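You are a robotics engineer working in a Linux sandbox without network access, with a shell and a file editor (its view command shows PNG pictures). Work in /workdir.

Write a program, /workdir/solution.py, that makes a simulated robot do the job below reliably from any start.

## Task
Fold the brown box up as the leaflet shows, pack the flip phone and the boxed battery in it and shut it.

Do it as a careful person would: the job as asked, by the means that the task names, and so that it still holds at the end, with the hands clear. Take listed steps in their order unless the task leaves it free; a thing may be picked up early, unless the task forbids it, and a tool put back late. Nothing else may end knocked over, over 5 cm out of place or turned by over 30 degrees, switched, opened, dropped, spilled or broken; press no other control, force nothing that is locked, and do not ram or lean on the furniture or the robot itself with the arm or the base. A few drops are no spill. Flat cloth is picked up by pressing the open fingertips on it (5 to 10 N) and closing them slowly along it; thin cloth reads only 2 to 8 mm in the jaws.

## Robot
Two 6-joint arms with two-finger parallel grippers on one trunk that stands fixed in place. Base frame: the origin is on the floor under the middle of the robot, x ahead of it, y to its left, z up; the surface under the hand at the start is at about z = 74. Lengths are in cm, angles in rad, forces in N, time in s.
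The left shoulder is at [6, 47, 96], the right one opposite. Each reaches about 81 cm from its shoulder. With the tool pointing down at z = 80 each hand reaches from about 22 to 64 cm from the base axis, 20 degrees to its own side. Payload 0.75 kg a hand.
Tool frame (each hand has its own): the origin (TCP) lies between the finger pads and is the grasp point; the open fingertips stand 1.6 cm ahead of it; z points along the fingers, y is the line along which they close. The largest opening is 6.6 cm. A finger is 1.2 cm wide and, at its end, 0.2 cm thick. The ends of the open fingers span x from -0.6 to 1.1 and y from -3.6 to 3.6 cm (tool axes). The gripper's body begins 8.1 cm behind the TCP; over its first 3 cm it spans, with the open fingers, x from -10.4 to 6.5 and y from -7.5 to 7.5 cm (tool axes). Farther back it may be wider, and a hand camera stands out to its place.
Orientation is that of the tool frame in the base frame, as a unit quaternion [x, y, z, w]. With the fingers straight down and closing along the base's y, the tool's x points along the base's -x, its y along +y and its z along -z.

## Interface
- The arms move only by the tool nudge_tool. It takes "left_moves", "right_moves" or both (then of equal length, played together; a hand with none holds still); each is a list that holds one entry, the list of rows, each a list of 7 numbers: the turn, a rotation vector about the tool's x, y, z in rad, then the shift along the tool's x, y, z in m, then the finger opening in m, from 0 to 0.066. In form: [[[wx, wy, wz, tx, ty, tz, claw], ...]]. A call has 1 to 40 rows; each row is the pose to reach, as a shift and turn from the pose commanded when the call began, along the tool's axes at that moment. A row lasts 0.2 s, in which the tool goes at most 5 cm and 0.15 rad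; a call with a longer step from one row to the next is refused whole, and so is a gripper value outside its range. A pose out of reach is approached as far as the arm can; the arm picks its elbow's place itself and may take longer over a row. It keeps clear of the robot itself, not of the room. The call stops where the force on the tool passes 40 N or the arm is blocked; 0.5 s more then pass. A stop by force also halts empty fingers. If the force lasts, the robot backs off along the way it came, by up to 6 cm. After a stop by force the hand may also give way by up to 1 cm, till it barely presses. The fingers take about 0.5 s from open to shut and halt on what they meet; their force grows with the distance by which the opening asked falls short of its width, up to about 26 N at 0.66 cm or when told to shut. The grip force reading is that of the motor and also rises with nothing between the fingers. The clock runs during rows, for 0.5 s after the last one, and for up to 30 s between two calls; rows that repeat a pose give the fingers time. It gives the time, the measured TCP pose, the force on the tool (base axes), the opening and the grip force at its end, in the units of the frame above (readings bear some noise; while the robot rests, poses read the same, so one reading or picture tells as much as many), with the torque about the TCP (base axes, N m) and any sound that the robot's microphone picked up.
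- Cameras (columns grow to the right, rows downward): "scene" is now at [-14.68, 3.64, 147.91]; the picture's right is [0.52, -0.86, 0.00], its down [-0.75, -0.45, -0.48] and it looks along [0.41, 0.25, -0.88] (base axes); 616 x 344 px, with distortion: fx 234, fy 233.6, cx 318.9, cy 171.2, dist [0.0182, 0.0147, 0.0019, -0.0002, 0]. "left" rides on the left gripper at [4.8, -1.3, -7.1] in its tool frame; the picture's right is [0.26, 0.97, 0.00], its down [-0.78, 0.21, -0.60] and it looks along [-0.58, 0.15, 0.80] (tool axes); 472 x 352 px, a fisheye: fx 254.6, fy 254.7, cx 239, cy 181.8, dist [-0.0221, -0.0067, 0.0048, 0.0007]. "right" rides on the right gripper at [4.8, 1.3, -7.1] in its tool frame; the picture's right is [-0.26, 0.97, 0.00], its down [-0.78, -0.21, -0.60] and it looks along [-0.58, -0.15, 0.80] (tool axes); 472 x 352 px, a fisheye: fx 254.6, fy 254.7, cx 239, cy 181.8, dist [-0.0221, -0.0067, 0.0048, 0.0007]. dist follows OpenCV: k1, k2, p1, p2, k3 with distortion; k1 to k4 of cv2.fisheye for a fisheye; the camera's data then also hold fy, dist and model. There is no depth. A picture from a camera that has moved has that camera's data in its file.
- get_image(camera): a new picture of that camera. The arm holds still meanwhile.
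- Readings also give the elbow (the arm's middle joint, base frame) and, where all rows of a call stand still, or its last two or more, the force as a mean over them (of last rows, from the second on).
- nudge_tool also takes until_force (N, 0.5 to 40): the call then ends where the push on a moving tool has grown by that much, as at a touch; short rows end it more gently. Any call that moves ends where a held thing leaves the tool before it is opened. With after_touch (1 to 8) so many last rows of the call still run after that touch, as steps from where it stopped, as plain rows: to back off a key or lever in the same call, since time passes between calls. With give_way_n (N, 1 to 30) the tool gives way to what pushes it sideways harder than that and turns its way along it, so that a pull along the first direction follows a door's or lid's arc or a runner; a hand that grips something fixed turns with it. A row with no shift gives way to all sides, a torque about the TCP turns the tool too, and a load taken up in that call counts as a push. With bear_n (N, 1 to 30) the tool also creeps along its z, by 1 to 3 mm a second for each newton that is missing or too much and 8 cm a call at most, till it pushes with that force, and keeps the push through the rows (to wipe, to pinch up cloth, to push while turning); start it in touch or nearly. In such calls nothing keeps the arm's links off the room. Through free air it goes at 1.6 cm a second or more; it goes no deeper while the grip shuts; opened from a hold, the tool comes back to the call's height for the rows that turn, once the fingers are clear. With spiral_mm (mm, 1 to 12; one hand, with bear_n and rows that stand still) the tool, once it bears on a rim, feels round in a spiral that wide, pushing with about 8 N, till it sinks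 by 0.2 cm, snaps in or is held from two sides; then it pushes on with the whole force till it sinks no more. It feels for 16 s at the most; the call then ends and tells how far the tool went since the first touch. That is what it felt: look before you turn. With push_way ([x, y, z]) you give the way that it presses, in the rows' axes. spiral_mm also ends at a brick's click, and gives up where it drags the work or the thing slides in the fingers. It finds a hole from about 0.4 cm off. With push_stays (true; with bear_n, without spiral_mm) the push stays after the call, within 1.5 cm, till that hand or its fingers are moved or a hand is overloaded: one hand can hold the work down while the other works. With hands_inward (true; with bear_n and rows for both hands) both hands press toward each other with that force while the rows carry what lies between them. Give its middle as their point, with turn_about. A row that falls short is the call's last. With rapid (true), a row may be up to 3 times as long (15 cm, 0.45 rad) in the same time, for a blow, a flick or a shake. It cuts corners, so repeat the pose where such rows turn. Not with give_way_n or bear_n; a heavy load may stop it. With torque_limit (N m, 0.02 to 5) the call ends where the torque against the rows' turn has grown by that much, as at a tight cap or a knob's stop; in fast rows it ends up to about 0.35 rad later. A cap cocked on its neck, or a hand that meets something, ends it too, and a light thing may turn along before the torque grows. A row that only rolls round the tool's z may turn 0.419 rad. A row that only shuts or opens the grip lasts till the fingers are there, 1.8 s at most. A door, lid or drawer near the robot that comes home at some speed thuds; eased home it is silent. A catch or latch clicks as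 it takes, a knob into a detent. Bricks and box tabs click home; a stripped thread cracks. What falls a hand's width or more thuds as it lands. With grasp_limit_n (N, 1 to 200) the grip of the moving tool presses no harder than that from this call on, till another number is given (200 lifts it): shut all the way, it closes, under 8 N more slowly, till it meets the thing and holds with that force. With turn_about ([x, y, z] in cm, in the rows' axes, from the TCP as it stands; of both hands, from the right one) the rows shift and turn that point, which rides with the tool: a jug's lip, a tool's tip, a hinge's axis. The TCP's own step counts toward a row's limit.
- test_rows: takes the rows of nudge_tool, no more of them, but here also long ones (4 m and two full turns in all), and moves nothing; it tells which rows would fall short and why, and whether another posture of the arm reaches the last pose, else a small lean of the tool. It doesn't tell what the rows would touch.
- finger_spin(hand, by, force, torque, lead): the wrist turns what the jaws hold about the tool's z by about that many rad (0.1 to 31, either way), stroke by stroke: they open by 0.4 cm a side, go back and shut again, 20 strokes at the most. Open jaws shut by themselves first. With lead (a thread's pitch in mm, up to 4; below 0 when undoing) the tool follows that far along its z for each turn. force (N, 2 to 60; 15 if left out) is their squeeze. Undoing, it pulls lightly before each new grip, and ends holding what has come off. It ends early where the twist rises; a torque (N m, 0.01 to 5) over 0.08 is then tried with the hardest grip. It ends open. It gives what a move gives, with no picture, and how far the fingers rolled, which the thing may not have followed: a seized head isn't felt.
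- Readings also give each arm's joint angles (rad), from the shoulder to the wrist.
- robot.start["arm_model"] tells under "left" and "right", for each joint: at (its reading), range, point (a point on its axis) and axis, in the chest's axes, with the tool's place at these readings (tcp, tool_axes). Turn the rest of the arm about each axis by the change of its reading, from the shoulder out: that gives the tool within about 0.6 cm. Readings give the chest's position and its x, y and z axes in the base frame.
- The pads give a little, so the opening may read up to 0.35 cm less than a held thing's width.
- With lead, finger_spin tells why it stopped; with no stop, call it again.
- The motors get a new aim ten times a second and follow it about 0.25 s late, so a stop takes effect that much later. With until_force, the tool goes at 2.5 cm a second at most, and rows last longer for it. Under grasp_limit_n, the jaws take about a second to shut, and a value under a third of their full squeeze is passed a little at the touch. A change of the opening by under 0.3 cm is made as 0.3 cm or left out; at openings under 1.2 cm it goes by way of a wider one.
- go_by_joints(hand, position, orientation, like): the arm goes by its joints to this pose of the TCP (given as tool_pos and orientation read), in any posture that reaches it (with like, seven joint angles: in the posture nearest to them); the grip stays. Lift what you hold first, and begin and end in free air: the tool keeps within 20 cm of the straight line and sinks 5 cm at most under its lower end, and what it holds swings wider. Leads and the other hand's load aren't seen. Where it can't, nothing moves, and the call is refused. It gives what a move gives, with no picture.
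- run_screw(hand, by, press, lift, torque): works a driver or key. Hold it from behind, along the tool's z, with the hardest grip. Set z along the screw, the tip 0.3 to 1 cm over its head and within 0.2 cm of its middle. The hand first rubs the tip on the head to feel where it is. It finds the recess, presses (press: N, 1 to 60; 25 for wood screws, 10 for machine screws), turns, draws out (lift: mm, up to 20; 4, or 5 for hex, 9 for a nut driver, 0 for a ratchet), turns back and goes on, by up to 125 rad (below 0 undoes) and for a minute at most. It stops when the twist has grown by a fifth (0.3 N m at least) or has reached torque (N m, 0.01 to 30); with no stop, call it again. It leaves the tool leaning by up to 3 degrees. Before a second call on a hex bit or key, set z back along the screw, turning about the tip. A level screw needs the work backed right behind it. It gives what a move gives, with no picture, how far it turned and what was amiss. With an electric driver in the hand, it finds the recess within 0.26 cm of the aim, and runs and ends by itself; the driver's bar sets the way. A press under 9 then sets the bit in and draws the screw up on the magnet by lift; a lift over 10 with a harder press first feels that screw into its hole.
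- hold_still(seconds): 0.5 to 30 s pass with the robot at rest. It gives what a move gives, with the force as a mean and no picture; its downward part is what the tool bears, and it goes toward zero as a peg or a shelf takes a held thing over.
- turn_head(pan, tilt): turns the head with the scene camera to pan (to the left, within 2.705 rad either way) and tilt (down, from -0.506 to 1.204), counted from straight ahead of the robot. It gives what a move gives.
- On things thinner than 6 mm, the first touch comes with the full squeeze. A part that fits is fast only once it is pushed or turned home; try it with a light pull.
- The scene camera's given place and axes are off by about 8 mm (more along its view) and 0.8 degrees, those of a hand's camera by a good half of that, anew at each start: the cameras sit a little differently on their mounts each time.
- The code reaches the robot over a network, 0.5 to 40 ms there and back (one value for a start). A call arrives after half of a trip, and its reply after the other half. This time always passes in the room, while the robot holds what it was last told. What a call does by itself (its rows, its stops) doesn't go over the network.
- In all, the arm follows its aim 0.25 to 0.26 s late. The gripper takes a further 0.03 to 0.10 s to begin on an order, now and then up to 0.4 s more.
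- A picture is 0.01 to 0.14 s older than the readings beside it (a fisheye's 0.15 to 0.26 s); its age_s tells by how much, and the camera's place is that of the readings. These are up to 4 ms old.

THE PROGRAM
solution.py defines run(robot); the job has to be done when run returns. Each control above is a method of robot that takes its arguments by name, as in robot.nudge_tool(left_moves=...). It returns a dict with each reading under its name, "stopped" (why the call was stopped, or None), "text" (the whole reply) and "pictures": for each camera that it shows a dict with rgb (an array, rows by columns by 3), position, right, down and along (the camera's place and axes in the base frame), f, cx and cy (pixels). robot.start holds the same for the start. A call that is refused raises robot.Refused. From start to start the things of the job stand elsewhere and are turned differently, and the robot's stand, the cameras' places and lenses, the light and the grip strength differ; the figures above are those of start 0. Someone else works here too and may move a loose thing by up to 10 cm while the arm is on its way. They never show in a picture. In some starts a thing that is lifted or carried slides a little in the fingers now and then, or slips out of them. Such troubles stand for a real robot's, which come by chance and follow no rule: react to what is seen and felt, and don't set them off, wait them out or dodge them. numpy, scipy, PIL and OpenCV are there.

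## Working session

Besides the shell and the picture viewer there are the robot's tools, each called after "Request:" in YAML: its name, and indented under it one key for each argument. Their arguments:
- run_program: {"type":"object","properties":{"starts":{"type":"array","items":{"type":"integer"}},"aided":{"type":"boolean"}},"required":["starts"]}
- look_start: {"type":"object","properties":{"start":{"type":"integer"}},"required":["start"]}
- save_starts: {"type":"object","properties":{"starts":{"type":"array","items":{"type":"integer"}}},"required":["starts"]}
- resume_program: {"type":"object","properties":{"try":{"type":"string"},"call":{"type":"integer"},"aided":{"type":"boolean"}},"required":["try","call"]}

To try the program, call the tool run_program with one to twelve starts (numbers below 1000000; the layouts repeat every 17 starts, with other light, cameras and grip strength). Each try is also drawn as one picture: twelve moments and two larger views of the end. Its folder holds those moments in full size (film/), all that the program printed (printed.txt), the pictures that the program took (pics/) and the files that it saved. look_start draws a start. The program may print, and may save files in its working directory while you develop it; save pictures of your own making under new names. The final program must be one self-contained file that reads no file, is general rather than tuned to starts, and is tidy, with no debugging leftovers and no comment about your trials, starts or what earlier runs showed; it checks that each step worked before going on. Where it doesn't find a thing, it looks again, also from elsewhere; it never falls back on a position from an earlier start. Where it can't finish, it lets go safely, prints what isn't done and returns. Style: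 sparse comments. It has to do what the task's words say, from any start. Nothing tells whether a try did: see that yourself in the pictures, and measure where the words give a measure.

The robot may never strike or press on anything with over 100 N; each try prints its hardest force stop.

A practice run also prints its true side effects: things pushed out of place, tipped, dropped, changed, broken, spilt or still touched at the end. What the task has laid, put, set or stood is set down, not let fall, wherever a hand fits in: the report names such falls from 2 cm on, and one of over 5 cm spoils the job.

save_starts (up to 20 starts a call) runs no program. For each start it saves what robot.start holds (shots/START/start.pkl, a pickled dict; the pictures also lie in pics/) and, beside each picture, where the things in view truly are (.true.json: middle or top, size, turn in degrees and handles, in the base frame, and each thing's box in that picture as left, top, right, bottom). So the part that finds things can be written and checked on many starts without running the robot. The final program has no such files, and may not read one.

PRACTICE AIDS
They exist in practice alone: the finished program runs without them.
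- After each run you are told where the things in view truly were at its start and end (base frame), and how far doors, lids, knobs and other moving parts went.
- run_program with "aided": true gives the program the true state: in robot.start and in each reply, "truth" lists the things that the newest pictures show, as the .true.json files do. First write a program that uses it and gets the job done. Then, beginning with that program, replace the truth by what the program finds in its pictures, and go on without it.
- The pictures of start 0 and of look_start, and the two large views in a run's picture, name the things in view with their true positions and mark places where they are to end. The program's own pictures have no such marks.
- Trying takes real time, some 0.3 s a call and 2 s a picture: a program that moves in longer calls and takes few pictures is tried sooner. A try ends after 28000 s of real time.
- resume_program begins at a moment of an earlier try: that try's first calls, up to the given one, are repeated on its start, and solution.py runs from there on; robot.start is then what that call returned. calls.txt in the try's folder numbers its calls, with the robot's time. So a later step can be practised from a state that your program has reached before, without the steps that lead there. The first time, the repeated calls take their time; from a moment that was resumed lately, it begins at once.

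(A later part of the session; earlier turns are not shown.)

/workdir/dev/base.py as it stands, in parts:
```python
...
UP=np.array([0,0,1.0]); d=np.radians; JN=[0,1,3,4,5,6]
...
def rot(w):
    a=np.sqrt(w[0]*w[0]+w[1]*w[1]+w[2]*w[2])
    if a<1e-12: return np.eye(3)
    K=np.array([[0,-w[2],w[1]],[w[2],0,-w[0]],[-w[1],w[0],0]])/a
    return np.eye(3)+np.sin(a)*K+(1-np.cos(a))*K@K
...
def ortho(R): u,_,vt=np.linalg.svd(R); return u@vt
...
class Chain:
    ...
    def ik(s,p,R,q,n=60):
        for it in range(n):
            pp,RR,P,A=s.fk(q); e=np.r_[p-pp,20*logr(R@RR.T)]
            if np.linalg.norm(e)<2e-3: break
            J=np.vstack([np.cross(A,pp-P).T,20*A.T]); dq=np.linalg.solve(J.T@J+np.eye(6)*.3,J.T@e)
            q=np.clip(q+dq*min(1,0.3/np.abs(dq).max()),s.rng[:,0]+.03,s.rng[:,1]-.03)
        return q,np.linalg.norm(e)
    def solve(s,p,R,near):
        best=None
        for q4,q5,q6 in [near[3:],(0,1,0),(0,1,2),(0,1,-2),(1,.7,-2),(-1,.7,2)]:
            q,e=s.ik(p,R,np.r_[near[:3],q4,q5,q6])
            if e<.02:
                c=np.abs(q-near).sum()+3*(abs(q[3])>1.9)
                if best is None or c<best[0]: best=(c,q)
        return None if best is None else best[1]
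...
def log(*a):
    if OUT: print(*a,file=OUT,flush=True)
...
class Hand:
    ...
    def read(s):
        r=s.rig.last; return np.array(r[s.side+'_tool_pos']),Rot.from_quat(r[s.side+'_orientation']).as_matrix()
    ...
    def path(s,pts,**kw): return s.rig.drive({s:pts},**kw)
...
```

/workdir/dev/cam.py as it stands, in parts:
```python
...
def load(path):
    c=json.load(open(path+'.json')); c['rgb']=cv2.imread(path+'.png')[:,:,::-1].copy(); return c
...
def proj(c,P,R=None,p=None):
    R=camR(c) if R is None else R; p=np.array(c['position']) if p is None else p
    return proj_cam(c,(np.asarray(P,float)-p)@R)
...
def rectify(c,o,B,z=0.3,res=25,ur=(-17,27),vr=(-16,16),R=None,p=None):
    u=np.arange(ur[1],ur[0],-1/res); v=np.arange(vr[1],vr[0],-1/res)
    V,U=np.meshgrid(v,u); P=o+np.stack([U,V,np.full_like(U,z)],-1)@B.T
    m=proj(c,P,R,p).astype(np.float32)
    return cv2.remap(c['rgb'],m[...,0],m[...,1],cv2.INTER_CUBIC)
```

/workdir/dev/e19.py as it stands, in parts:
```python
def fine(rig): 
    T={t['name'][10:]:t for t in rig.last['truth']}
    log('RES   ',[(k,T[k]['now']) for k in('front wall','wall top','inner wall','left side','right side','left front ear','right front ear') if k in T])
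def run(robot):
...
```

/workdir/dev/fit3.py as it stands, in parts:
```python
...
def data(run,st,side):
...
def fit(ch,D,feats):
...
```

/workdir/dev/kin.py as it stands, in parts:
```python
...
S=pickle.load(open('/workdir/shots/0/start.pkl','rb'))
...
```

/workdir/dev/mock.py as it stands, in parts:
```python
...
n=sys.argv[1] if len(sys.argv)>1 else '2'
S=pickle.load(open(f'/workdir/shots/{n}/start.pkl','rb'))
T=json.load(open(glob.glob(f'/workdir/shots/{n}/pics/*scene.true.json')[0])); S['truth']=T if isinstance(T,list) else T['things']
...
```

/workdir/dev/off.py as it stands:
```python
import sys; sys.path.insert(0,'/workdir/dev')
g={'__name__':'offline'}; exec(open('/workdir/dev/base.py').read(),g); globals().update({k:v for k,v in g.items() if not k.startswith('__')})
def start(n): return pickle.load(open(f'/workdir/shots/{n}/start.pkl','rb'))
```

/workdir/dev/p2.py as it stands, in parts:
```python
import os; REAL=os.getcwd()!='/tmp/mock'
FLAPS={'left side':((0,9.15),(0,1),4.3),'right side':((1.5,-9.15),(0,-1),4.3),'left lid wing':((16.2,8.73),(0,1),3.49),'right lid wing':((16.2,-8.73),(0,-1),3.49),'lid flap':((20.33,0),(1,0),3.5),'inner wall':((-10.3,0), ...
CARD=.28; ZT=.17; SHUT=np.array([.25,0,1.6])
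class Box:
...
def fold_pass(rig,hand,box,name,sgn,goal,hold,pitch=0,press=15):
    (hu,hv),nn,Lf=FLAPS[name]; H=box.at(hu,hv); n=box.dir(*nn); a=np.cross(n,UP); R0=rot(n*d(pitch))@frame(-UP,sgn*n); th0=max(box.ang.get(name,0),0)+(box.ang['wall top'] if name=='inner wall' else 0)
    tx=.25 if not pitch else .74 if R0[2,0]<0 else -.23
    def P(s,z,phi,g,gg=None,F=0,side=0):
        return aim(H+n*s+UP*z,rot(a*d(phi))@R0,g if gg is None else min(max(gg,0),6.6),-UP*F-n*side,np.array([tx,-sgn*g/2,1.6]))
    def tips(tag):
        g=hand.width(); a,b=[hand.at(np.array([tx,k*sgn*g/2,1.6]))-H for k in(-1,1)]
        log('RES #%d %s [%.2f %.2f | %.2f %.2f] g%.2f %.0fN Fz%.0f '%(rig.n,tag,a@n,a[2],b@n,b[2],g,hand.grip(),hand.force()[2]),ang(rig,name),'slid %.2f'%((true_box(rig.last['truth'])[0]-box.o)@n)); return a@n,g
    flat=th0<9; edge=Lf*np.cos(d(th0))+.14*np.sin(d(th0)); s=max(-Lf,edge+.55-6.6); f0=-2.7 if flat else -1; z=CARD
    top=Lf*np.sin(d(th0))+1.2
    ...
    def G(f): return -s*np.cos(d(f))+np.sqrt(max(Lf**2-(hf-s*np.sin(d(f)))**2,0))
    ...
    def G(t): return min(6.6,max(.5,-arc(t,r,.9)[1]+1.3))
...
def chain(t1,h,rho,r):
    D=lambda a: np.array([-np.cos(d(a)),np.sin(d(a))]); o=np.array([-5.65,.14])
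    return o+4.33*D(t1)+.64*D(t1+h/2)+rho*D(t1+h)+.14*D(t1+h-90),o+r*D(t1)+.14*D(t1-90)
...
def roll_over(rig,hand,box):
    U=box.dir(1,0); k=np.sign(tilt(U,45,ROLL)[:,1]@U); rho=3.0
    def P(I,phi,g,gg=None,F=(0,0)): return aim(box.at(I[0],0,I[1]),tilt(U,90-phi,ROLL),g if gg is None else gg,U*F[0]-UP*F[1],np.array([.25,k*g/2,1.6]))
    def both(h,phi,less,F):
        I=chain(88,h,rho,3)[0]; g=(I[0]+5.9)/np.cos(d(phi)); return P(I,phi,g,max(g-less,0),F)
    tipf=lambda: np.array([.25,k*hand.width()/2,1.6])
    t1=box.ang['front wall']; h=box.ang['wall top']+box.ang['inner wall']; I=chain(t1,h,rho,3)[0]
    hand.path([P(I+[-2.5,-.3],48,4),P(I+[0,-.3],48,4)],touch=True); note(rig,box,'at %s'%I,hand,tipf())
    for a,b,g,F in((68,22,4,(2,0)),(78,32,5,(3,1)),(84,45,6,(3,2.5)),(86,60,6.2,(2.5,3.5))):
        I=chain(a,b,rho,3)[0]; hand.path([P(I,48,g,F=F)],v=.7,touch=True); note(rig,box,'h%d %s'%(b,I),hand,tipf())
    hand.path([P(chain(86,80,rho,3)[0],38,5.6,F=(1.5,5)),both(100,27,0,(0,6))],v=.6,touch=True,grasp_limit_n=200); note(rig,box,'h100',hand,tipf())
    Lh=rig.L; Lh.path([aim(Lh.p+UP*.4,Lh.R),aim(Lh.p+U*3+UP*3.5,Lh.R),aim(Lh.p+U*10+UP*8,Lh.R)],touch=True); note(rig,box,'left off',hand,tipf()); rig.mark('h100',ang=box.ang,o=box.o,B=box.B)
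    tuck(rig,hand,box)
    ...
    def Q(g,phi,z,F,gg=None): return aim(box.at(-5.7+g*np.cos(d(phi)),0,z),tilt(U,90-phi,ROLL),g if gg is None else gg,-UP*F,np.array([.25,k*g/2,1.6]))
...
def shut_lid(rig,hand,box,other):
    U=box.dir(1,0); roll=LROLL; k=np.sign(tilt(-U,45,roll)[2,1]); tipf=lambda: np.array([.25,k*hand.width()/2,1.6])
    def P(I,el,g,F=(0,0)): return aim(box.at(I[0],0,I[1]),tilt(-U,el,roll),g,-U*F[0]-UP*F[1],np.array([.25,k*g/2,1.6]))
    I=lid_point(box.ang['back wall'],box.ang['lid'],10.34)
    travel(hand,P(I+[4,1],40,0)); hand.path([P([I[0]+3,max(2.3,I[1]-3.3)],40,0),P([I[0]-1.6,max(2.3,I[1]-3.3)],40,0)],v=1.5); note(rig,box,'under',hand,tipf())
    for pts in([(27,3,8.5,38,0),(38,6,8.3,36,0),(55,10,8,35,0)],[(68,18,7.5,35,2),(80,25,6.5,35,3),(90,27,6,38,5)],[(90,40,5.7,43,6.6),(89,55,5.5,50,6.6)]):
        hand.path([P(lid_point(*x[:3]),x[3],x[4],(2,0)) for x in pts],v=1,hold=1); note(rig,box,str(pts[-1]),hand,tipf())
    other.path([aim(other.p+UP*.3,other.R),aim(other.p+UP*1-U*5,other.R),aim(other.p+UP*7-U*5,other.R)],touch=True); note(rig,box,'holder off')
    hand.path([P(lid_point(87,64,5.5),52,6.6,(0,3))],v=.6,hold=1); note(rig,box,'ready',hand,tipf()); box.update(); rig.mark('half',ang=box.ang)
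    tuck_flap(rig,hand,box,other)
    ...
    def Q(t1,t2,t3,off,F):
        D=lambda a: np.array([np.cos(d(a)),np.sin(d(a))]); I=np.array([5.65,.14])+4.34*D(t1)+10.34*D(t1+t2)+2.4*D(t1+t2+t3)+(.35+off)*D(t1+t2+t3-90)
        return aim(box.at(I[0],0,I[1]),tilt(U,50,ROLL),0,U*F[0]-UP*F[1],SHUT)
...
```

View /tmp/a.png

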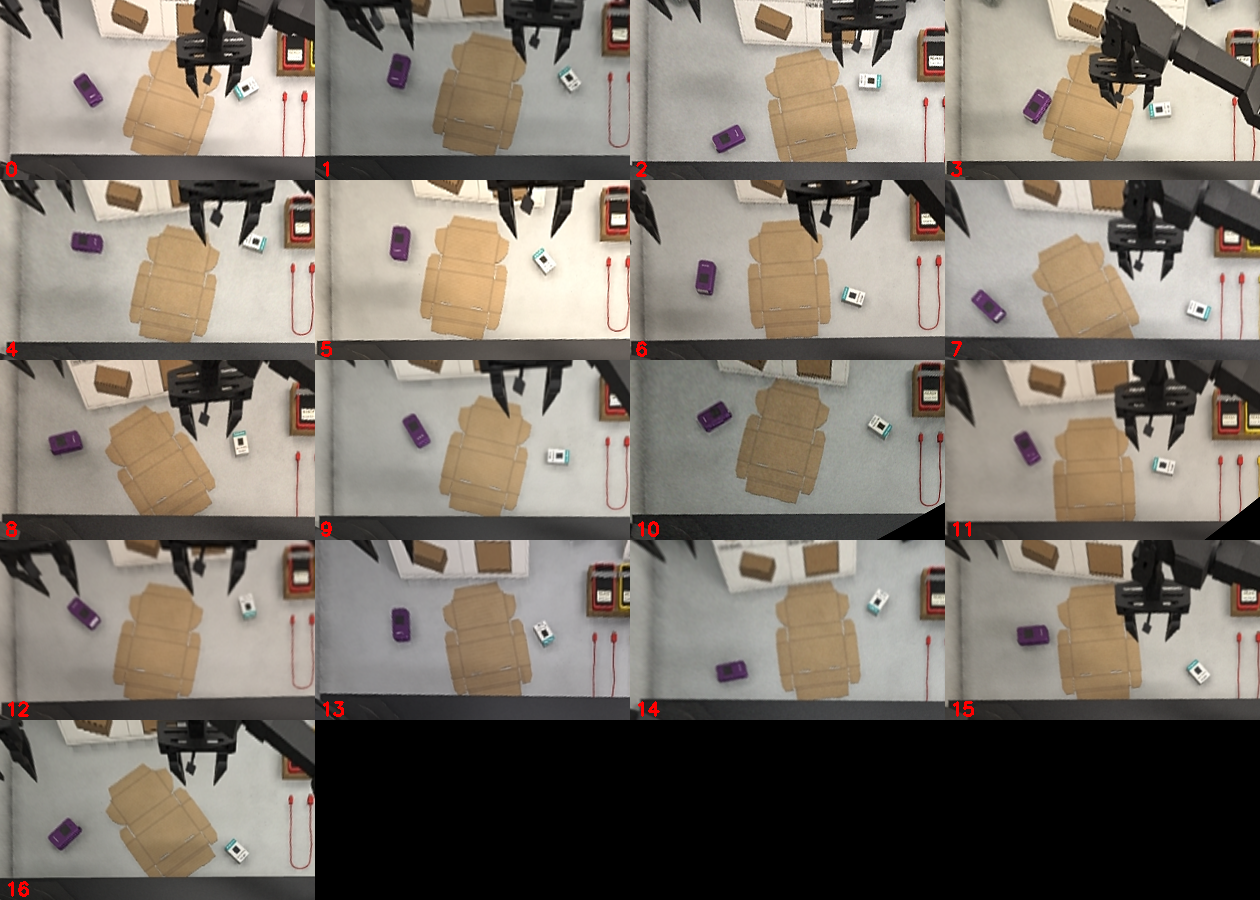

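```bash
cd /workdir/dev; cat > /tmp/t.py <<'E'
import sys; sys.path.insert(0,'/workdir/dev')
from fit3 import *
for run,st in [('006_start2',2),('006_start6',6)]:
  for side in ['left','right']:
    ch,D=data(run,st,side); x,r=fit(ch,D,[lambda x:np.tanh(x['dq']/.02)])
    cp=np.mean([x['cp'] for x in D],0)+x[6:9]; cR=rot(d(x[9:12]))@ortho(np.mean([x['cR'] for x in D],0))
    E=[]
    for dd in D:
        R=dd['R']@cR.T; p=dd['p']-R@cp; q,_=ch.ik(p,R,dd['q']); E.append(np.degrees(q-dd['q']))
    E=np.array(E); S=np.array([np.degrees(x['dq']) for x in D]); G=np.array([x['g'] for x in D]); Q=np.degrees([x['q'] for x in D])
    print(run,side,'b',x[12:],'rms',r[:,:3].std(0))
    for j in range(6):
        f=lambda m:'%5.2f±%.2f(%d)'%(E[m,j].mean(),E[m,j].std(),m.sum()) if m.any() else '-'
        print('  j',j+1,'neg',f(S[:,j]<-1.5),'pos',f(S[:,j]>1.5),'corr with q',np.array([np.corrcoef(E[:,j]-x[12+j]*np.tanh(S[:,j]),Q[:,k])[0,1] for k in range(6)]),'g %.2f'%np.corrcoef(E[:,j],G[:,j]+1e-9*Q[:,0])[0,1])
E
python3 /tmp/t.py
```

```text
006_start2 left b [-0.11 -0.11 -0.15 -0.28 -0.09 -0.77] rms [0.12 0.15 0.08]
  j 1 neg  0.13±0.25(18) pos -0.16±0.27(10) corr with q [-0.11  0.37 -0.43 -0.36  0.48 -0.21] g -0.29
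  j 2 neg  0.40±0.33(12) pos -0.23±0.36(21) corr with q [-0.38 -0.35  0.32 -0.02 -0.28 -0.1 ] g -0.41
  j 3 neg  0.00±0.57(19) pos -0.81±0.44(17) corr with q [ 0.27  0.27 -0.24  0.09  0.21  0.13] g 0.20
  j 4 neg  0.39±0.57(17) pos -0.21±0.35(15) corr with q [-0.25 -0.47  0.49  0.19 -0.52  0.25] g -0.05
  j 5 neg  0.82±0.36(19) pos  0.20±0.53(17) corr with q [-0.31 -0.37  0.37  0.31 -0.39 -0.08] g 0.23
  j 6 neg -3.76±0.59(14) pos -5.51±0.60(17) corr with q [-0.01  0.31 -0.39 -0.16  0.48 -0.41] g -0.29
006_start2 right b [-0.3  -0.12 -0.17 -0.33 -0.15 -1.05] rms [0.21 0.22 0.18]
  j 1 neg  1.84±0.29(16) pos  1.06±0.27(11) corr with q [-0.19 -0.24  0.27  0.12 -0.17 -0.25] g -0.38
  j 2 neg  0.17±0.60(17) pos -0.95±0.70(18) corr with q [ 0.58 -0.69  0.6  -0.49 -0.37 -0.03] g -0.65
  j 3 neg  2.82±1.38(14) pos  0.50±1.05(18) corr with q [-0.53  0.7  -0.62  0.47  0.37  0.08] g 0.41
  j 4 neg -2.61±1.11(15) pos -3.20±0.90(16) corr with q [ 0.02  0.36 -0.42  0.13  0.5   0.39] g 0.20
  j 5 neg -2.63±1.05(19) pos -4.31±0.99(14) corr with q [ 0.59 -0.58  0.55 -0.65 -0.42 -0.12] g 0.30
  j 6 neg  2.04±0.98(17) pos -0.41±1.68(16) corr with q [ 0.17 -0.28  0.35 -0.34 -0.37 -0.55] g -0.46
006_start6 left b [-0.17 -0.13 -0.16 -0.31 -0.13 -0.56] rms [0.1  0.16 0.08]
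  j 1 neg -0.51±0.29(14) pos -0.90±0.19(16) corr with q [-0.25  0.27 -0.19  0.21  0.26  0.24] g -0.46
  j 2 neg  0.52±0.23(17) pos  0.09±0.34(14) corr with q [-0.47 -0.17  0.26  0.48 -0.2   0.06] g -0.34
  j 3 neg -0.33±0.57(15) pos -0.90±0.43(18) corr with q [ 0.29 -0.05 -0.05 -0.23  0.03 -0.06] g 0.25
  j 4 neg  1.10±0.69(18) pos  0.28±0.52(14) corr with q [-0.13 -0.41  0.46  0.04 -0.52 -0.22] g 0.17
  j 5 neg  1.80±0.50(16) pos  1.11±0.55(14) corr with q [-0.28 -0.18  0.25  0.35 -0.26  0.03] g 0.17
  j 6 neg -2.49±0.73(15) pos -3.57±0.69(20) corr with q [-0.15  0.25 -0.24  0.1   0.28  0.26] g 0.33
006_start6 right b [-0.18 -0.11 -0.26 -0.45 -0.26 -1.12] rms [0.23 0.16 0.29]
  j 1 neg  2.59±0.19(13) pos  2.04±0.43(13) corr with q [-0.27 -0.2   0.19  0.22 -0.23  0.12] g -0.40
  j 2 neg  0.68±0.54(16) pos  0.29±0.69(15) corr with q [ 0.64  0.17 -0.29 -0.4   0.32 -0.01] g 0.12
  j 3 neg -0.15±1.31(16) pos -0.66±0.63(19) corr with q [-0.58 -0.25  0.31  0.39 -0.31  0.06] g -0.07
  j 4 neg -4.80±0.62(15) pos -5.80±0.66(15) corr with q [ 0.05  0.08 -0.1  -0.01  0.32 -0.24] g 0.19
  j 5 neg -1.12±0.63(20) pos -1.71±1.03(10) corr with q [ 0.52  0.13 -0.19 -0.6   0.19  0.01] g 0.13
  j 6 neg -0.03±0.85(15) pos -2.23±0.80(17) corr with q [-0.15  0.02  0.06  0.02 -0.25 -0.1 ] g -0.29
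```

```bash
cd /workdir/dev; cat > /tmp/t.py <<'E'
import sys; sys.path.insert(0,'/workdir/dev')
from off import *
from cam import *
import glob
rows={'boxed battery':[],'flip phone':[]}
for n in range(17):
    S=start(n)
    T=json.load(open(glob.glob(f'/workdir/shots/{n}/pics/*scene.true.json')[0])); T=T if isinstance(T,list) else T['things']
    for name,cam in(('boxed battery','right'),('flip phone','left')):
        t=[t for t in T if t['name']==name][0]
        for c in (cam,'scene'):
            im=rectify(S['pictures'][c],np.r_[t['centre'][:2],74],rot(UP*d(t['yaw'])),z=t['size'][2],res=8,ur=(-7,7),vr=(-7,7)); rows[name].append(im)
A=[]
for k in rows:
    r=rows[k]; A+=[np.hstack(r[0:22:2]),np.hstack(r[1:22:2])]
L=pickle.load(open('/workdir/runs/006_start2/log.pkl','rb')); best=[]
for l in L:
    t=[t for t in l['truth'] if t['name']=='boxed battery']
    if t and l['cam']=='right':
        c=l['pic']; uv=proj(c,t[0]['centre'])
        if 60<uv[0]<410 and 30<uv[1]<170: best.append((np.linalg.norm(c['position']-np.array(t[0]['centre'])),c,t[0]))
best.sort(key=lambda x:x[0]); print([round(b[0]) for b in best])
r=[rectify(c,np.r_[t['centre'][:2],74],rot(UP*d(t['yaw'])),z=1.6,res=22,ur=(-7,7),vr=(-7,7)) for _,c,t in best[:4]]
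r+=[r[0]*0]*(4-len(r)); A.append(np.hstack(r))
cv2.imwrite('/tmp/a.png',np.vstack(A)[:,:,::-1])
E
python3 /tmp/t.py
```

```text
[29, 30]
```

View /tmp/a.png

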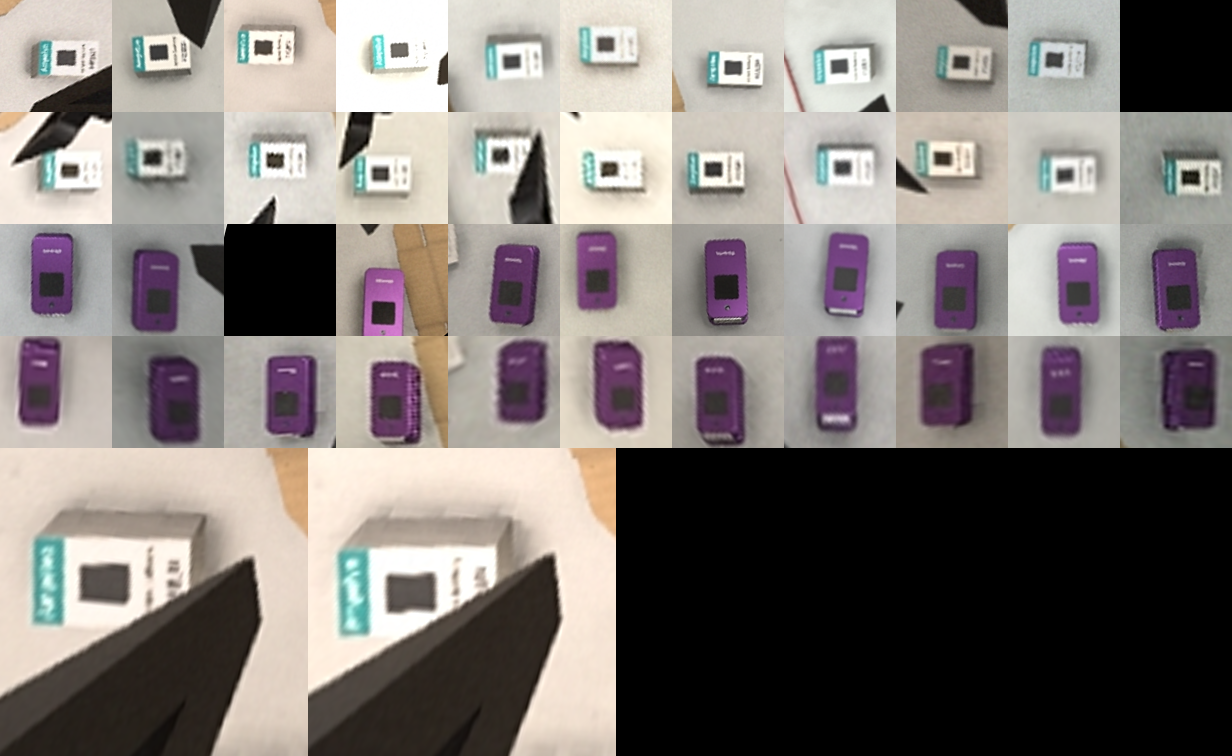

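```bash
cd /workdir/dev; python3 g4.py | tail -9 | cut -c1-200; cat > /tmp/t.py <<'E'
import sys; sys.path.insert(0,'/workdir/dev')
from off import *
for run in('006_start2','006_start6'):
  L=pickle.load(open(f'/workdir/runs/{run}/log.pkl','rb'))
  for cam in('left','right'):
    o=[]
    for l in [l for l in L if l['cam']==cam][::5]:
        im=l['pic']['rgb'].reshape(-1,3).astype(float)+8; c=np.log(im[:,0]/im[:,2]); m=(abs(c)<.35)&(im.mean(1)>110); b=(c>.45)&(im.mean(1)>70)
        o.append('%s%s'%(np.median(im[m]-8,0).astype(int),np.median(im[b]-8,0).astype(int)))
    print(run,cam,' '.join(o[:6]))
print(L[0]['read'].keys()); print(L[0]['truth'][:2])
S=start(2); print(S['text'][:300]); print(S['arm_model']['left'])
E
python3 /tmp/t.py
```

```text
[ 0.74 -0.23  0.23  0.21  0.41  0.35  0.09  1.6  -0.01] 34
[ 0.74 -0.23  0.23  0.21  0.41  0.35  0.09  1.6  -0.01] 34
0 left 74 0.07 [-0.07  0.06  0.81 -0.11  0.23  0.02]
0 right 74 0.07 [-0.19  0.04 -0.49  0.13  0.37  0.27]
2 left 284 0.1 [ 0.67 -0.32 -0.61  0.05  0.38 -0.1 ]
2 right 295 0.08 [-0.26  0.01  0.35  0.39  0.55  0.38]
6 left 73 0.08 [-0.84  0.01  0.15 -0.23  0.32  0.32]
6 right 72 0.07 [ 0.73 -0.22 -0.01 -0.03  0.23 -0.19]
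[ 0.   -0.04  0.03  0.    0.11  0.09] [ 4.85 -1.32 -7.1 ] [[0.2578, -0.7746, -0.5775], [0.9662, 0.2086, 0.1514], [0.0032, -0.597, 0.8022]] [ 4.8   1.22 -7.12] [[-0.2538, -0.7764, -0.5769], [0.9673, -0
006_start2 left [187 185 180][161 134  98] [174 173 167][165 138 101] [189 187 180][160 134  98] [220 218 212][155 128  93] [190 188 181][158 132  97] [217 216 209][177 142  98]
006_start2 right [179 165 153][183 144 103] [249 230 212][208 164 118] [196 182 169][172 135  96] [228 211 197][200 157 112] [231 214 199][196 154 111] [206 191 176][195 153 110]
006_start6 left [182 176 165][145 119  86] [139 136 129][124 100  72] [164 160 152][135 109  79] [163 156 145][141 115  83] [149 144 137][131 105  76] [143 139 132][124 100  72]
006_start6 right [219 214 204][215 179 132] [227 222 211][198 162 119] [227 221 210][197 163 120] [220 215 204][200 165 121] [221 217 208][210 175 128] [199 195 186][175 143 105]
dict_keys(['stopped', 't', 'left_tool_pos', 'left_orientation', 'left_contact_force', 'left_ft_torque', 'left_gripper_width', 'left_gripper_force', 'left_joint angles', 'left_elbow', 'right_tool_pos', 'right_orientation', 'right_contact_force', 'right_ft_torque', 'right_gripper_width', 'right_gripper_force', 'right_joint angles', 'right_elbow', "left joints allow a turn about the tool's z of", 'chest position', 'chest axes', 'head pan, tilt', 'truth'])
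[{'name': 'brown box', 'centre': [37.3, 15.5, 74.1], 'size': [18.3, 11.3, 0.3], 'yaw': -87.0, 'tilt': 0, 'foot_top_z': [74.0, 74.3]}, {'name': 'flip phone', 'centre': [42.1, 42.7, 74.9], 'size': [10.2, 5.1, 1.8], 'yaw': -9.0, 'tilt': 0, 'foot_top_z': [74.0, 75.8]}]
t: 0.0
left_tool_pos: [45.38, 37.19, 96.98]
left_orientation: [0.001, 1.0, 0.003, -0.011]
left_contact_force: [0.7, 0.3, -0.2]
left_ft_torque: [0.01, -0.02, -0.01]
left_gripper_width: 6.6
left_gripper_force: 0.0
left_joint angles: [0.244, 0.204, 0.0, 1.609, -0.002, 1.351, 0.243]
left_elbow: [17.5, 4
{'at': [0.24487, 0.2042, 0.0, 1.60919, -0.0014, 1.35071, 0.24243], 'range': [[-3.05433, 3.05433], [-1.81514, 1.22173], [0.0, 0.0], [0.03491, 3.10669], [-3.05433, 3.05433], [-1.8326, 2.19911], [-3.05433, 3.05433]], 'point': [[6.0, 47.0, -4.8], [6.0, 47.0, 0.0], [6.0, 47.0, 0.0], [17.56, 44.11, 28.17], [36.4, 39.4, 23.36], [45.81, 37.05, 20.96], [45.59, 37.12, 10.49]], 'axis': [[0.0, 0.0, -1.0], [0.2425, 0.9702, 0.0], [0.0, 0.0, 0.0], [0.2425, 0.9702, 0.0], [-0.9417, 0.2354, 0.2402], [0.2428, 0.9701, 0.0014], [0.0214, -0.0068, 0.9997]], 'slides': [False, False, False, False, False, False, False], 'tcp': [45.39, 37.18, 0.99], 'tool_axes': [[-0.9998, 0.002, 0.0207], [0.0022, 1.0, 0.0068], [-0.0206, 0.0068, -0.9998]]}
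```

```bash
mkdir -p /workdir/src; cd /workdir/src; cat > a_motion.py <<'E'
"""Fold the brown mailer box, pack the flip phone and the boxed battery, and shut it.

Lengths are in cm and angles in degrees, except joint angles and rotation vectors.
The box frame has u toward the lid, v to the left of that and z up from the table.
"""
import re
from collections import namedtuple

import cv2
import numpy as np
from scipy.optimize import minimize
from scipy.spatial.transform import Rotation

TABLE = 74.0
UP = np.array([0.0, 0.0, 1.0])
ZERO = np.zeros(3)
rad = np.radians
norm = np.linalg.norm


class Trouble(Exception):
    """A step went wrong and may be tried again."""


class Failure(Exception):
    """The job cannot be finished."""


# ---------------------------------------------------------------- geometry

def sin(a):
    return np.sin(rad(a))


def cos(a):
    return np.cos(rad(a))


def wrap(a):
    return (a + 180) % 360 - 180


def unit(v):
    return np.asarray(v, float) / norm(v, axis=-1, keepdims=True)


def heading(a):
    return np.array([cos(a), sin(a), 0.0])


def rot(w):
    a = np.sqrt(w[0] * w[0] + w[1] * w[1] + w[2] * w[2])
    if a < 1e-12:
        return np.eye(3)
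    K = np.array([[0, -w[2], w[1]], [w[2], 0, -w[0]], [-w[1], w[0], 0]]) / a
    return np.eye(3) + np.sin(a) * K + (1 - np.cos(a)) * K @ K


def turn(axis, degrees):
    return rot(np.asarray(axis) * rad(degrees))


def rotvec(R):
    if np.trace(R) < 2.9:
        return Rotation.from_matrix(R).as_rotvec()
    return np.array([R[2, 1] - R[1, 2], R[0, 2] - R[2, 0], R[1, 0] - R[0, 1]]) * (9 - np.trace(R)) / 12


def ortho(R):
    u, _, vt = np.linalg.svd(R)
    return u @ vt


def frame(z, y):
    z = unit(z)
    y = unit(y - z * (y @ z))
    return np.column_stack([np.cross(y, z), y, z])


def slanted(way, elevation, roll=0):
    """Tool pointing along a level way and down by the elevation; at roll 0 the jaws are level."""
    return frame(way * cos(elevation) - UP * sin(elevation), np.cross(UP, way)) @ turn(UP, roll)


# ---------------------------------------------------------------- arms

JOINTS = [0, 1, 3, 4, 5, 6]
STIFFNESS = np.array([43, 265, 227, 10, 37, 10.4]) * 100
FRICTION = rad([0.25, 0.56, 0.52, 0.13, 0.15, 0.25])
OPEN = 6.6
TIP = np.array([0.25, 0.0, 1.6])

Aim = namedtuple('Aim', 'p R gap push tip')


def aim(p=None, R=None, gap=None, push=ZERO, tip=ZERO):
    """The tool point `tip` at p, pushing with a force; what is left out stays as it is."""
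    return Aim(None if p is None else p - R @ tip, R, gap, np.asarray(push, float), tip)


def fingertip(side, gap):
    return TIP + [0, side * gap / 2, 0]


def lowest(p, R, gap):
    return min((p + R @ fingertip(side, gap))[2] for side in (-1, 1)) - TABLE


class Chain:
    def __init__(self, start, side):
        model, chest = start['arm_model'][side], np.array(start['chest position'])
        self.at = np.array(model['at'])[JOINTS]
        self.range = np.array(model['range'])[JOINTS]
        self.points = np.array(model['point'])[JOINTS] + chest
        self.axes = unit(np.array(model['axis'])[JOINTS])
        self.tcp = np.array(model['tcp']) + chest
        self.R = ortho(np.array(model['tool_axes']).T)

    def forward(self, q):
        R, t = np.eye(3), ZERO
        points, axes = np.empty((6, 3)), np.empty((6, 3))
        for i in range(6):
            points[i], axes[i] = R @ self.points[i] + t, R @ self.axes[i]
            step = rot(axes[i] * (q[i] - self.at[i]))
            R, t = step @ R, step @ (t - points[i]) + points[i]
        return R @ self.tcp + t, R @ self.R, points, axes

    def pose(self, q):
        return self.forward(q)[:2]

    def torques(self, q, point, force):
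        points, axes = self.forward(q)[2:]
        return np.cross(axes, point - points) @ force

    def inverse(self, p, R, q, rounds=60):
        for _ in range(rounds):
            at, axes_at, points, axes = self.forward(q)
            error = np.r_[p - at, 20 * rotvec(R @ axes_at.T)]
            if norm(error) < 2e-3:
                break
            J = np.vstack([np.cross(axes, at - points).T, 20 * axes.T])
            step = np.linalg.solve(J.T @ J + 0.3 * np.eye(6), J.T @ error)
            q = np.clip(q + step * min(1, 0.3 / abs(step).max()), self.range[:, 0] + 0.03, self.range[:, 1] - 0.03)
        return q, norm(error)

    def posture(self, p, R, near):
        found = []
        for wrist in near[3:], (0, 1, 0), (0, 1, 2), (0, 1, -2), (1, 0.7, -2), (-1, 0.7, 2):
            q, error = self.inverse(p, R, np.r_[near[:3], wrist])
            if error < 0.02:
                found.append((abs(q - near).sum() + 3 * (abs(q[3]) > 1.9) + 3 * (q[4] < 0), q))
        return min(found, key=lambda f: f[0])[1] if found else None


class Hand:
    """Aims are true poses; the command lies beyond them by sag, friction, backlash and the wanted push."""

    def __init__(self, rig, side):
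        self.rig, self.side, self.chain = rig, side, Chain(rig.reading, side)
        self.offset, self.backlash, self.sag, self.way = np.zeros((4, 6))
        self.gap = float(np.clip(self.width(), 0, OPEN))
        self.sync()

    def width(self):
        return self.rig.reading[self.side + '_gripper_width']

    def read_pose(self):
        reading = self.rig.reading
        return (np.array(reading[self.side + '_tool_pos']),
                Rotation.from_quat(reading[self.side + '_orientation']).as_matrix())

    def read_joints(self):
        q = np.array(self.rig.reading[self.side + '_joint angles'])[JOINTS]
        return self.chain.inverse(*self.read_pose(), q, 3)[0]

    def joints(self):
        return self.read_joints() + self.offset - self.backlash * self.way

    def at(self, tip=ZERO):
        p, R = self.chain.pose(self.joints())
        return p + R @ tip

    def sync(self):
        self.command, self.q = self.read_pose(), self.joints()
        self.p, self.R = self.chain.pose(self.q)
        self.load, self.push, self.tip = np.zeros(6), ZERO, ZERO

    def calibrate(self, offset, backlash):
        self.q = self.q + offset - self.offset - (backlash - self.backlash) * self.way
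        self.offset, self.backlash = offset, backlash
        self.p, self.R = self.chain.pose(self.q)

    def path(self, aims, **options):
        self.rig.drive({self: aims}, **options)

    def shift(self, *steps, **options):
        self.path([aim(self.p + step, self.R) for step in steps], touch=True, **options)

    def settle(self):
        for _ in range(2):
            if norm(self.at() - self.p) < 0.15:
                break
            error = self.q - self.joints()
            large = abs(error) > rad(0.1)
            self.sag = self.sag + np.where(large & (error * self.way > 0), 0.6 * error, 0)
            self.way = np.where(large, np.sign(error), self.way)
            self.path([aim()])

    def travel(self, goal, height=6.5, **options):
        """Go through free air with the fingertips at least so high over the table."""
        if norm(self.p - goal.p) < 4 and norm(rotvec(self.R @ goal.R.T)) < 0.4:
            return self.path([goal], hold=1, **options)
        rise = height - lowest(self.p, self.R, self.gap)
        if rise > 0.3:
            self.shift(UP * rise, **options)
        above = max(0, height - lowest(goal.p, goal.R, goal.gap))
        end = self.chain.posture(goal.p + UP * above, goal.R, self.q)
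        if end is None:
            raise Trouble(f'the {self.side} hand cannot reach {goal.p.round()}')
        aims = []
        for q in np.linspace(self.q, end, int(abs(end - self.q).max() / 0.1) + 2)[1:]:
            p, R = self.chain.pose(q)
            aims.append(aim(p + UP * max(0, height - lowest(p, R, goal.gap)), R, goal.gap))
        self.path(aims, step=4.0, swing=0.135, hold=1, **options)
        if above:
            self.path([goal], hold=1, **options)


class Rig:
    def __init__(self, robot):
        self.robot, self.reading, self.clicks = robot, robot.start, 0
        self.left, self.right = Hand(self, 'left'), Hand(self, 'right')

    def call(self, name, **arguments):
        try:
            self.reading = getattr(self.robot, name)(**arguments)
        except self.robot.Refused as refusal:
            raise Trouble(f'{name} was refused: {refusal}')
        self.clicks += sum(line.count('click') for line in re.findall(r'heard:.*', self.reading['text']))

    def wait(self, seconds):
        self.call('hold_still', seconds=seconds)

    @staticmethod
    def interpolate(paths, step, swing):
        now = {hand: Aim(hand.p, hand.R, hand.gap, hand.push, hand.tip) for hand in paths}
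        for k in range(max(map(len, paths.values()))):
            goal = {hand: Aim(*(old if new is None else new for new, old in zip(aims[min(k, len(aims) - 1)], now[hand])))
                    for hand, aims in paths.items()}
            count = max(1, *(int(np.ceil(max(norm(goal[h].p - a.p) / step, norm(rotvec(a.R.T @ goal[h].R)) / swing,
                                             norm(goal[h].push - a.push) / 8 - 1) - 1e-6)) for h, a in now.items()))
            for f in np.arange(1, count + 1) / count:
                row = {}
                for hand, a in now.items():
                    b = goal[hand]
                    R, tip = a.R @ rot(rotvec(a.R.T @ b.R) * f), a.tip + (b.tip - a.tip) * f
                    point = (a.p + a.R @ a.tip) * (1 - f) + (b.p + b.R @ b.tip) * f
                    gap = a.gap + (b.gap - a.gap) * f
                    # narrow openings are asked for at once, as each change there goes by way of a wider one
                    gap = gap if gap > 1.3 else min(b.gap, 1.3)
                    row[hand] = Aim(point - R @ tip, R, gap, a.push + (b.push - a.push) * f, tip)
                yield row
            now = goal

    def plan(self, paths, step, swing):
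        state = {hand: (hand.command, hand.q, hand.load, hand.way) for hand in paths}
        rows = []
        for aims in self.interpolate(paths, step, swing):
            before, count = dict(state), 1
            for hand, a in aims.items():
                last, q0, load0, way = state[hand]
                q, error = hand.chain.inverse(a.p, a.R, q0)
                if error > 0.15:
                    raise Trouble(f'the {hand.side} hand cannot reach {a.p.round()}')
                load = hand.chain.torques(q, a.p + a.R @ a.tip, a.push) / STIFFNESS
                way = np.clip(way + (q + load - q0 - load0) / rad(0.12), -1, 1)
                p, R = hand.chain.pose(q - hand.offset + hand.sag + (FRICTION + hand.backlash) * way + load)
                state[hand] = (p, R), q, load, way
                count = max(count, int(norm(p - last[0]) / 4.9) + 1, int(norm(rotvec(last[1].T @ R)) / 0.147) + 1)
            for f in np.arange(1, count + 1) / count:
                rows.append({h: (self.between(before[h][0], state[h][0], f), aims[h], state[h][1:]) for h in aims})
        return rows

    @staticmethod
    def between(a, b, f):
        return a[0] + (b[0] - a[0]) * f, a[1] @ rot(rotvec(a[1].T @ b[1]) * f)

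    def send(self, rows, options):
        moves = {}
        for hand in rows[0]:
            p0, R0 = hand.command
            moves[hand.side + '_moves'] = [[
                np.r_[rotvec(R0.T @ R), R0.T @ (p - p0) / 100, np.clip(a.gap, 0, OPEN) / 100].tolist()
                for (p, R), a, _ in (row[hand] for row in rows)]]
        self.call('nudge_tool', **moves, **options)
        for hand, (command, a, state) in rows[-1].items():
            hand.command = command
            hand.p, hand.R, hand.gap, hand.push, hand.tip = a
            hand.q, hand.load, hand.way = state

    def drive(self, paths, step=3.0, swing=0.12, hold=0, touch=False, carry=False, **options):
        """Play the aims of one or both hands. Free moves also learn how far the joints sag."""
        before = {hand: hand.joints() for hand in paths}
        rows = self.plan(paths, step, swing)
        rows += [rows[-1]] * hold
        while rows:
            part, rows = rows[:40], rows[40:]
            self.send(part, options)
            why, text = self.reading['stopped'] or '', self.reading['text']
            if 'held thing left' in why and not carry:
                # a pinched flap that slides in the jaws is no reason to stop
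                row = re.search(r'row (\d+)', text)
                rows = part[max(int(row[1]) - 2, 0) if row else -1:] + rows
                for hand in paths:
                    hand.command = hand.read_pose()
                rows.insert(0, {h: (self.between(h.command, r[0], 0.5), *r[1:]) for h, r in rows[0].items()})
            elif why or 'out of reach' in text:
                for hand in paths:
                    hand.sync()
                raise Trouble(why or 'a pose was out of reach')
        for hand in paths:
            if not touch and not hand.push.any():
                q = hand.joints()
                moved = ((q - before[hand]) * hand.way > rad(0.2)) & (abs(hand.way) > 0.9)
                hand.sag = np.clip(hand.sag + np.where(moved, 0.5 * (hand.q - q), 0), -0.06, 0.06)


E
cat > b_vision.py <<'E'
# ---------------------------------------------------------------- the blank

CARD = 0.28


def mirrored(points):
    return [(u, -v) for u, v in points[::-1]]


def both_halves(points):
    return points + mirrored(points)


def blank_panels():
    """Name: parent, a point of the crease, the way from the crease into the panel, outline."""
    panels = {
        'base': (None, (0, 0), (1, 0), both_halves([(-5.65, 9.15), (5.65, 9.15)])),
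        'front wall': ('base', (-5.65, 0), (-1, 0), both_halves([(-9.98, 9.28), (-5.65, 9.28)])),
        'wall top': ('front wall', (-9.98, 0), (-1, 0), both_halves([(-10.62, 8.9), (-9.98, 8.9)])),
        'inner wall': ('wall top', (-10.62, 0), (-1, 0), both_halves(
            [(-14.69, 3.4), (-14.99, 3.45), (-14.99, 6.8), (-14.69, 6.85), (-14.69, 8.62), (-10.62, 8.87)])),
        'back wall': ('base', (5.65, 0), (1, 0), both_halves([(5.65, 9.13), (9.99, 9.13)])),
        'lid': ('back wall', (9.99, 0), (1, 0), both_halves([(9.99, 8.73), (20.33, 8.73)])),
        'lid flap': ('lid', (20.33, 0), (1, 0), both_halves([(20.33, 8.24), (23.83, 7.06)]))}
    for hand, s in ('left', 1), ('right', -1):
        for name, parent, crease, way, outline in (
                ('side', 'base', (0, 9.15), (0, 1), [(-5.38, 9.15), (-5.38, 13.45), (5.38, 13.45), (5.38, 9.15)]),
                ('front ear', hand + ' side', (-5.38, 11.3), (-1, 0),
                 [(-5.38, 9.42), (-10.87, 9.42), (-10.87, 12.26), (-8.86, 13.26), (-5.38, 13.26)]),
                ('back ear', hand + ' side', (5.38, 11.3), (1, 0),
                 [(5.38, 13.26), (8.38, 13.26), (10.39, 12.26), (10.39, 9.42), (5.38, 9.42)]),
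                ('lid wing', 'lid', (15, 8.73), (0, 1),
                 [(10.55, 8.73), (11.3, 10.2), (13.1, 11.62), (14.6, 12.22), (18.3, 12.22), (19.67, 8.73)])):
            panels[f'{hand} {name}'] = (parent, (crease[0], s * crease[1]), (way[0], s * way[1]),
                                        outline if s > 0 else mirrored(outline))
    return panels


class Blank:
    """The card as a tree of rigid panels, with sample points along its cut edges and creases."""
    GRID, SPACING = 20, 0.45

    def __init__(self):
        panels = blank_panels()
        self.names = list(panels)
        self.parent = np.array([self.names.index(p[0] or 'base') for p in panels.values()])
        self.crease = np.array([(*p[1], 0.0) for p in panels.values()])
        self.axis = np.cross([(*p[2], 0.0) for p in panels.values()], UP)
        self.carries = np.eye(len(panels))
        for k in range(1, len(panels)):
            self.carries[k] += self.carries[self.parent[k]]
        slot = [(-5.21, 3.21), (-4.73, 3.21), (-4.73, 6.87), (-5.21, 6.87)]
        outlines = [(k, k, p[3]) for k, p in enumerate(panels.values())] + [(0, -1, slot), (0, -1, mirrored(slot))]
        self.map = np.full((44 * self.GRID, 32 * self.GRID), -1, np.int16)
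        for _, label, outline in outlines:
            corners = ((np.array(outline) + (18, 16)) * self.GRID - 0.5)[:, ::-1]
            cv2.fillPoly(self.map, [np.round(corners * 16).astype(np.int32)], label, shift=4)
        samples = []
        for k, _, outline in outlines:
            for a, b in zip(outline, outline[1:] + outline[:1]):
                a, b = np.array([*a, 0.0]), np.array([*b, 0.0])
                count, along = int(norm(b - a) / self.SPACING), unit(b - a)
                for f in (np.arange(count) + 1) / (count + 1):
                    point, out = a + f * (b - a), np.cross(UP, along)
                    beyond = self.panel_at(*(point + 0.12 * out)[:2])
                    if beyond < 0 or (k and beyond == self.parent[k]):
                        samples.append((point, along, out, k, beyond < 0))
        self.point, self.along, self.out, self.panel, self.cut = map(np.array, zip(*samples))

    def panel_at(self, u, v):
        row = np.clip((u + 18) * self.GRID, 0, self.map.shape[0] - 1).astype(int)
        return self.map[row, np.clip((v + 16) * self.GRID, 0, self.map.shape[1] - 1).astype(int)]

    def place(self, shape):
        """Poses of the panels for x, y, heading and the crease angles (rad)."""
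        R, t = np.empty((len(self.names), 3, 3)), np.empty((len(self.names), 3))
        R[0], t[0] = rot(UP * shape[2]), (shape[0], shape[1], TABLE + CARD / 2)
        for k in range(1, len(R)):
            up = self.parent[k]
            R[k] = R[up] @ rot(self.axis[k] * shape[2 + k])
            t[k] = t[up] + (R[up] - R[k]) @ self.crease[k]
        return R, t

    def cast(self, R, t, eye, rays):
        """Distance to the first panel on each ray (inf for none) and that panel."""
        origin, rays = np.einsum('kji,kj->ki', R, eye - t)[:, None], rays @ R
        slope = np.where(abs(rays[..., 2]) < 1e-6, 1e-6, rays[..., 2])
        best = np.full(slope.shape, np.inf)
        for z in -CARD / 2, 0, CARD / 2:
            reach = (z - origin[..., 2]) / slope
            label = self.panel_at(origin[..., 0] + reach * rays[..., 0], origin[..., 1] + reach * rays[..., 1])
            best = np.where((label == np.arange(len(R))[:, None]) & (reach > 0), np.minimum(best, reach), best)
        return best.min(0), best.argmin(0)

    def edges(self, R, t, eye, focal):
        """The edges seen from a point: places, directions, outward ways, panels and kinds."""
        own = R[self.panel]
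        point, along, out = (np.einsum('nij,nj->ni', own, a) for a in (self.point, self.along, self.out))
        point, face, other = point + t[self.panel], own[:, :, 2], R[self.parent[self.panel], :, 2]
        far = norm(point - eye, axis=1)
        ray = (point - eye) / far[:, None]
        side = np.cross(ray, along)
        broad = norm(side, axis=1) > 0.2
        side = unit(side + 1e-9) * np.where(dot(side, out) < 0, -1, 1)[:, None]
        lean, bend = dot(face, side), dot(face, other)
        hollow = ~self.cut & (dot(face, ray) < 0) & (dot(other, ray) < 0)
        ridge = ~self.cut & (dot(face, ray) * dot(other, ray) < 0)
        band = self.cut & (dot(out, ray) < -0.1) & (abs(lean) * CARD * focal / far > 1.5)
        across = face * np.sign(lean)[:, None] * CARD / 2
        corner = (face + other) * (CARD / 2 / np.maximum(1 + bend, 0.4))[:, None]
        outer = point + np.where(self.cut[:, None], across, np.where(hollow[:, None], corner, side * CARD / 2))
        pick = np.r_[np.flatnonzero(broad & (self.cut | ridge | hollow & (bend < 0.9))), np.flatnonzero(broad & band)]
        second = np.arange(len(pick)) >= len(pick) - (broad & band).sum()
        point = np.where(second[:, None], (point - across)[pick], outer[pick])
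        far, side = far[pick], side[pick]
        aside = side * (2.5 * far / focal)[:, None]
        reach, behind = self.cast(R, t, eye, unit(np.vstack([point - aside, point + aside]) - eye))
        inside, outside, behind = reach[:len(pick)], reach[len(pick):], behind[len(pick):]
        slack = 0.45 + 5 * far / focal
        kind = np.select([second, np.isinf(outside), band[pick]], [INTO_CUT, OUTLINE, OUT_OF_CUT], SHADE)
        flush = (kind == SHADE) & (abs(dot(R[behind, :, 2], face[pick])) > 0.9)
        seen = (inside > far - slack) & (outside > far - slack) & ~flush
        return point[seen], along[pick][seen], side[seen], self.panel[pick][seen], kind[seen]


OUTLINE, SHADE, INTO_CUT, OUT_OF_CUT, FINGER = range(5)


def dot(a, b):
    return (a * b).sum(-1)


def finger_edges(gap):
    points, alongs, outs = [], [], []
    for s in 1, -1:
        for a, b, count, out in (((0.74, 0.23, 1.6), (1.58, 1.87, -2.4), 16, (1, 1, 0)),
                                 ((0.74, 0, 1.6), (-0.23, 0, 1.6), 5, (0, -1, 1)),
                                 ((-0.23, 0, 1.6), (-1.63, 0.36, -2.4), 16, (-1, -1, 0))):
            a, b = ((np.array(p) + [0, gap / 2, 0]) * [1, s, 1] for p in (a, b))
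            points += list(np.linspace(a, b, count + 2)[1:-1])
            alongs += [unit(b - a)] * count
            outs += [np.multiply(out, [1, s, 1])] * count
    return np.array(points), np.array(alongs), np.array(outs)


# ---------------------------------------------------------------- pictures

def ramp(x, low, high):
    return np.clip((x - low) / (high - low), 0, 1)


def table_cast(rgb):
    """Colour of the light grey that fills much of every picture, as logs of R/G and B/G."""
    pixels = rgb[::3, ::3].reshape(-1, 3) + 8.0
    tint = np.log(pixels[:, ::2] / pixels[:, 1:2])
    grey = (abs(tint[:, 0] - tint[:, 1]) < 0.33) & (pixels.max(1) < 258)
    return np.median(tint[grey & (pixels[:, 1] >= np.percentile(pixels[grey, 1], 60))], 0)


class View:
    """A picture with its colour classes and the arm's reading at that moment."""

    def __init__(self, picture, cast, hand=None):
        self.picture, self.hand, self.focal = picture, hand, picture['f']
        self.eye = np.array(picture['position'], float)
        self.axes = ortho(np.column_stack([picture[k] for k in ('right', 'down', 'along')]))
        if hand:
            p, R = hand.read_pose()
            self.eye, self.axes = R.T @ (self.eye - p), R.T @ self.axes
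            self.q, self.way, self.gap = hand.read_joints(), hand.way, hand.width()
        rgb = cv2.GaussianBlur(picture['rgb'].astype(np.float32), (0, 0), 0.6)
        rgb /= np.exp([cast[0], 0, cast[1]]).astype(np.float32)
        level = np.percentile(rgb[..., 1], 85)
        rgb = rgb / level + 0.04
        red, blue = np.log(rgb[..., 0] / rgb[..., 1]), np.log(rgb[..., 2] / rgb[..., 1])
        light = rgb.mean(2)
        self.brown = ramp(red - blue, 0.14, 0.26) * ramp(-blue, 0.03, 0.1) * ramp(red + blue, 0.45, 0.3)
        self.purple = ramp(np.minimum(red, blue), 0.12, 0.3)
        self.teal = ramp(-red, 0.12, 0.3) * ramp(abs(blue), 0.3, 0.2)
        self.dark = ramp(light, 0.65, 0.45) * (1 - self.brown) * (1 - self.purple) * (1 - self.teal)
        size = 5 if hand else 3
        solid = ((light < 0.45) & (red - blue < 0.25) | (self.purple > 0.5)).astype(np.uint8)
        self.hidden = cv2.dilate(cv2.morphologyEx(solid, cv2.MORPH_OPEN, np.ones((size, size))), np.ones((3, 3)))
        self.layers = np.dstack([rgb, self.brown]).astype(np.float32)
        self.hidden = self.hidden.astype(np.float32)

    def project(self, points, eye, axes):
        x, y, z = np.moveaxis((points - eye) @ axes, -1, 0)
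        c, k = self.picture, self.picture['dist']
        if c['model'] == 'fisheye':
            r = np.hypot(x, y) + 1e-12
            angle = np.arctan2(r, z)
            scale = angle * np.polyval([k[3], k[2], k[1], k[0], 1], np.minimum(angle, 1.3) ** 2) / r
            x, y = x * scale, y * scale
        else:
            a, b = x / np.maximum(z, 1), y / np.maximum(z, 1)
            r2 = np.minimum(a * a + b * b, 4)
            scale = np.polyval([k[4], k[1], k[0], 1], r2)
            x, y = (a * scale + 2 * k[2] * a * b + k[3] * (r2 + 2 * a * a),
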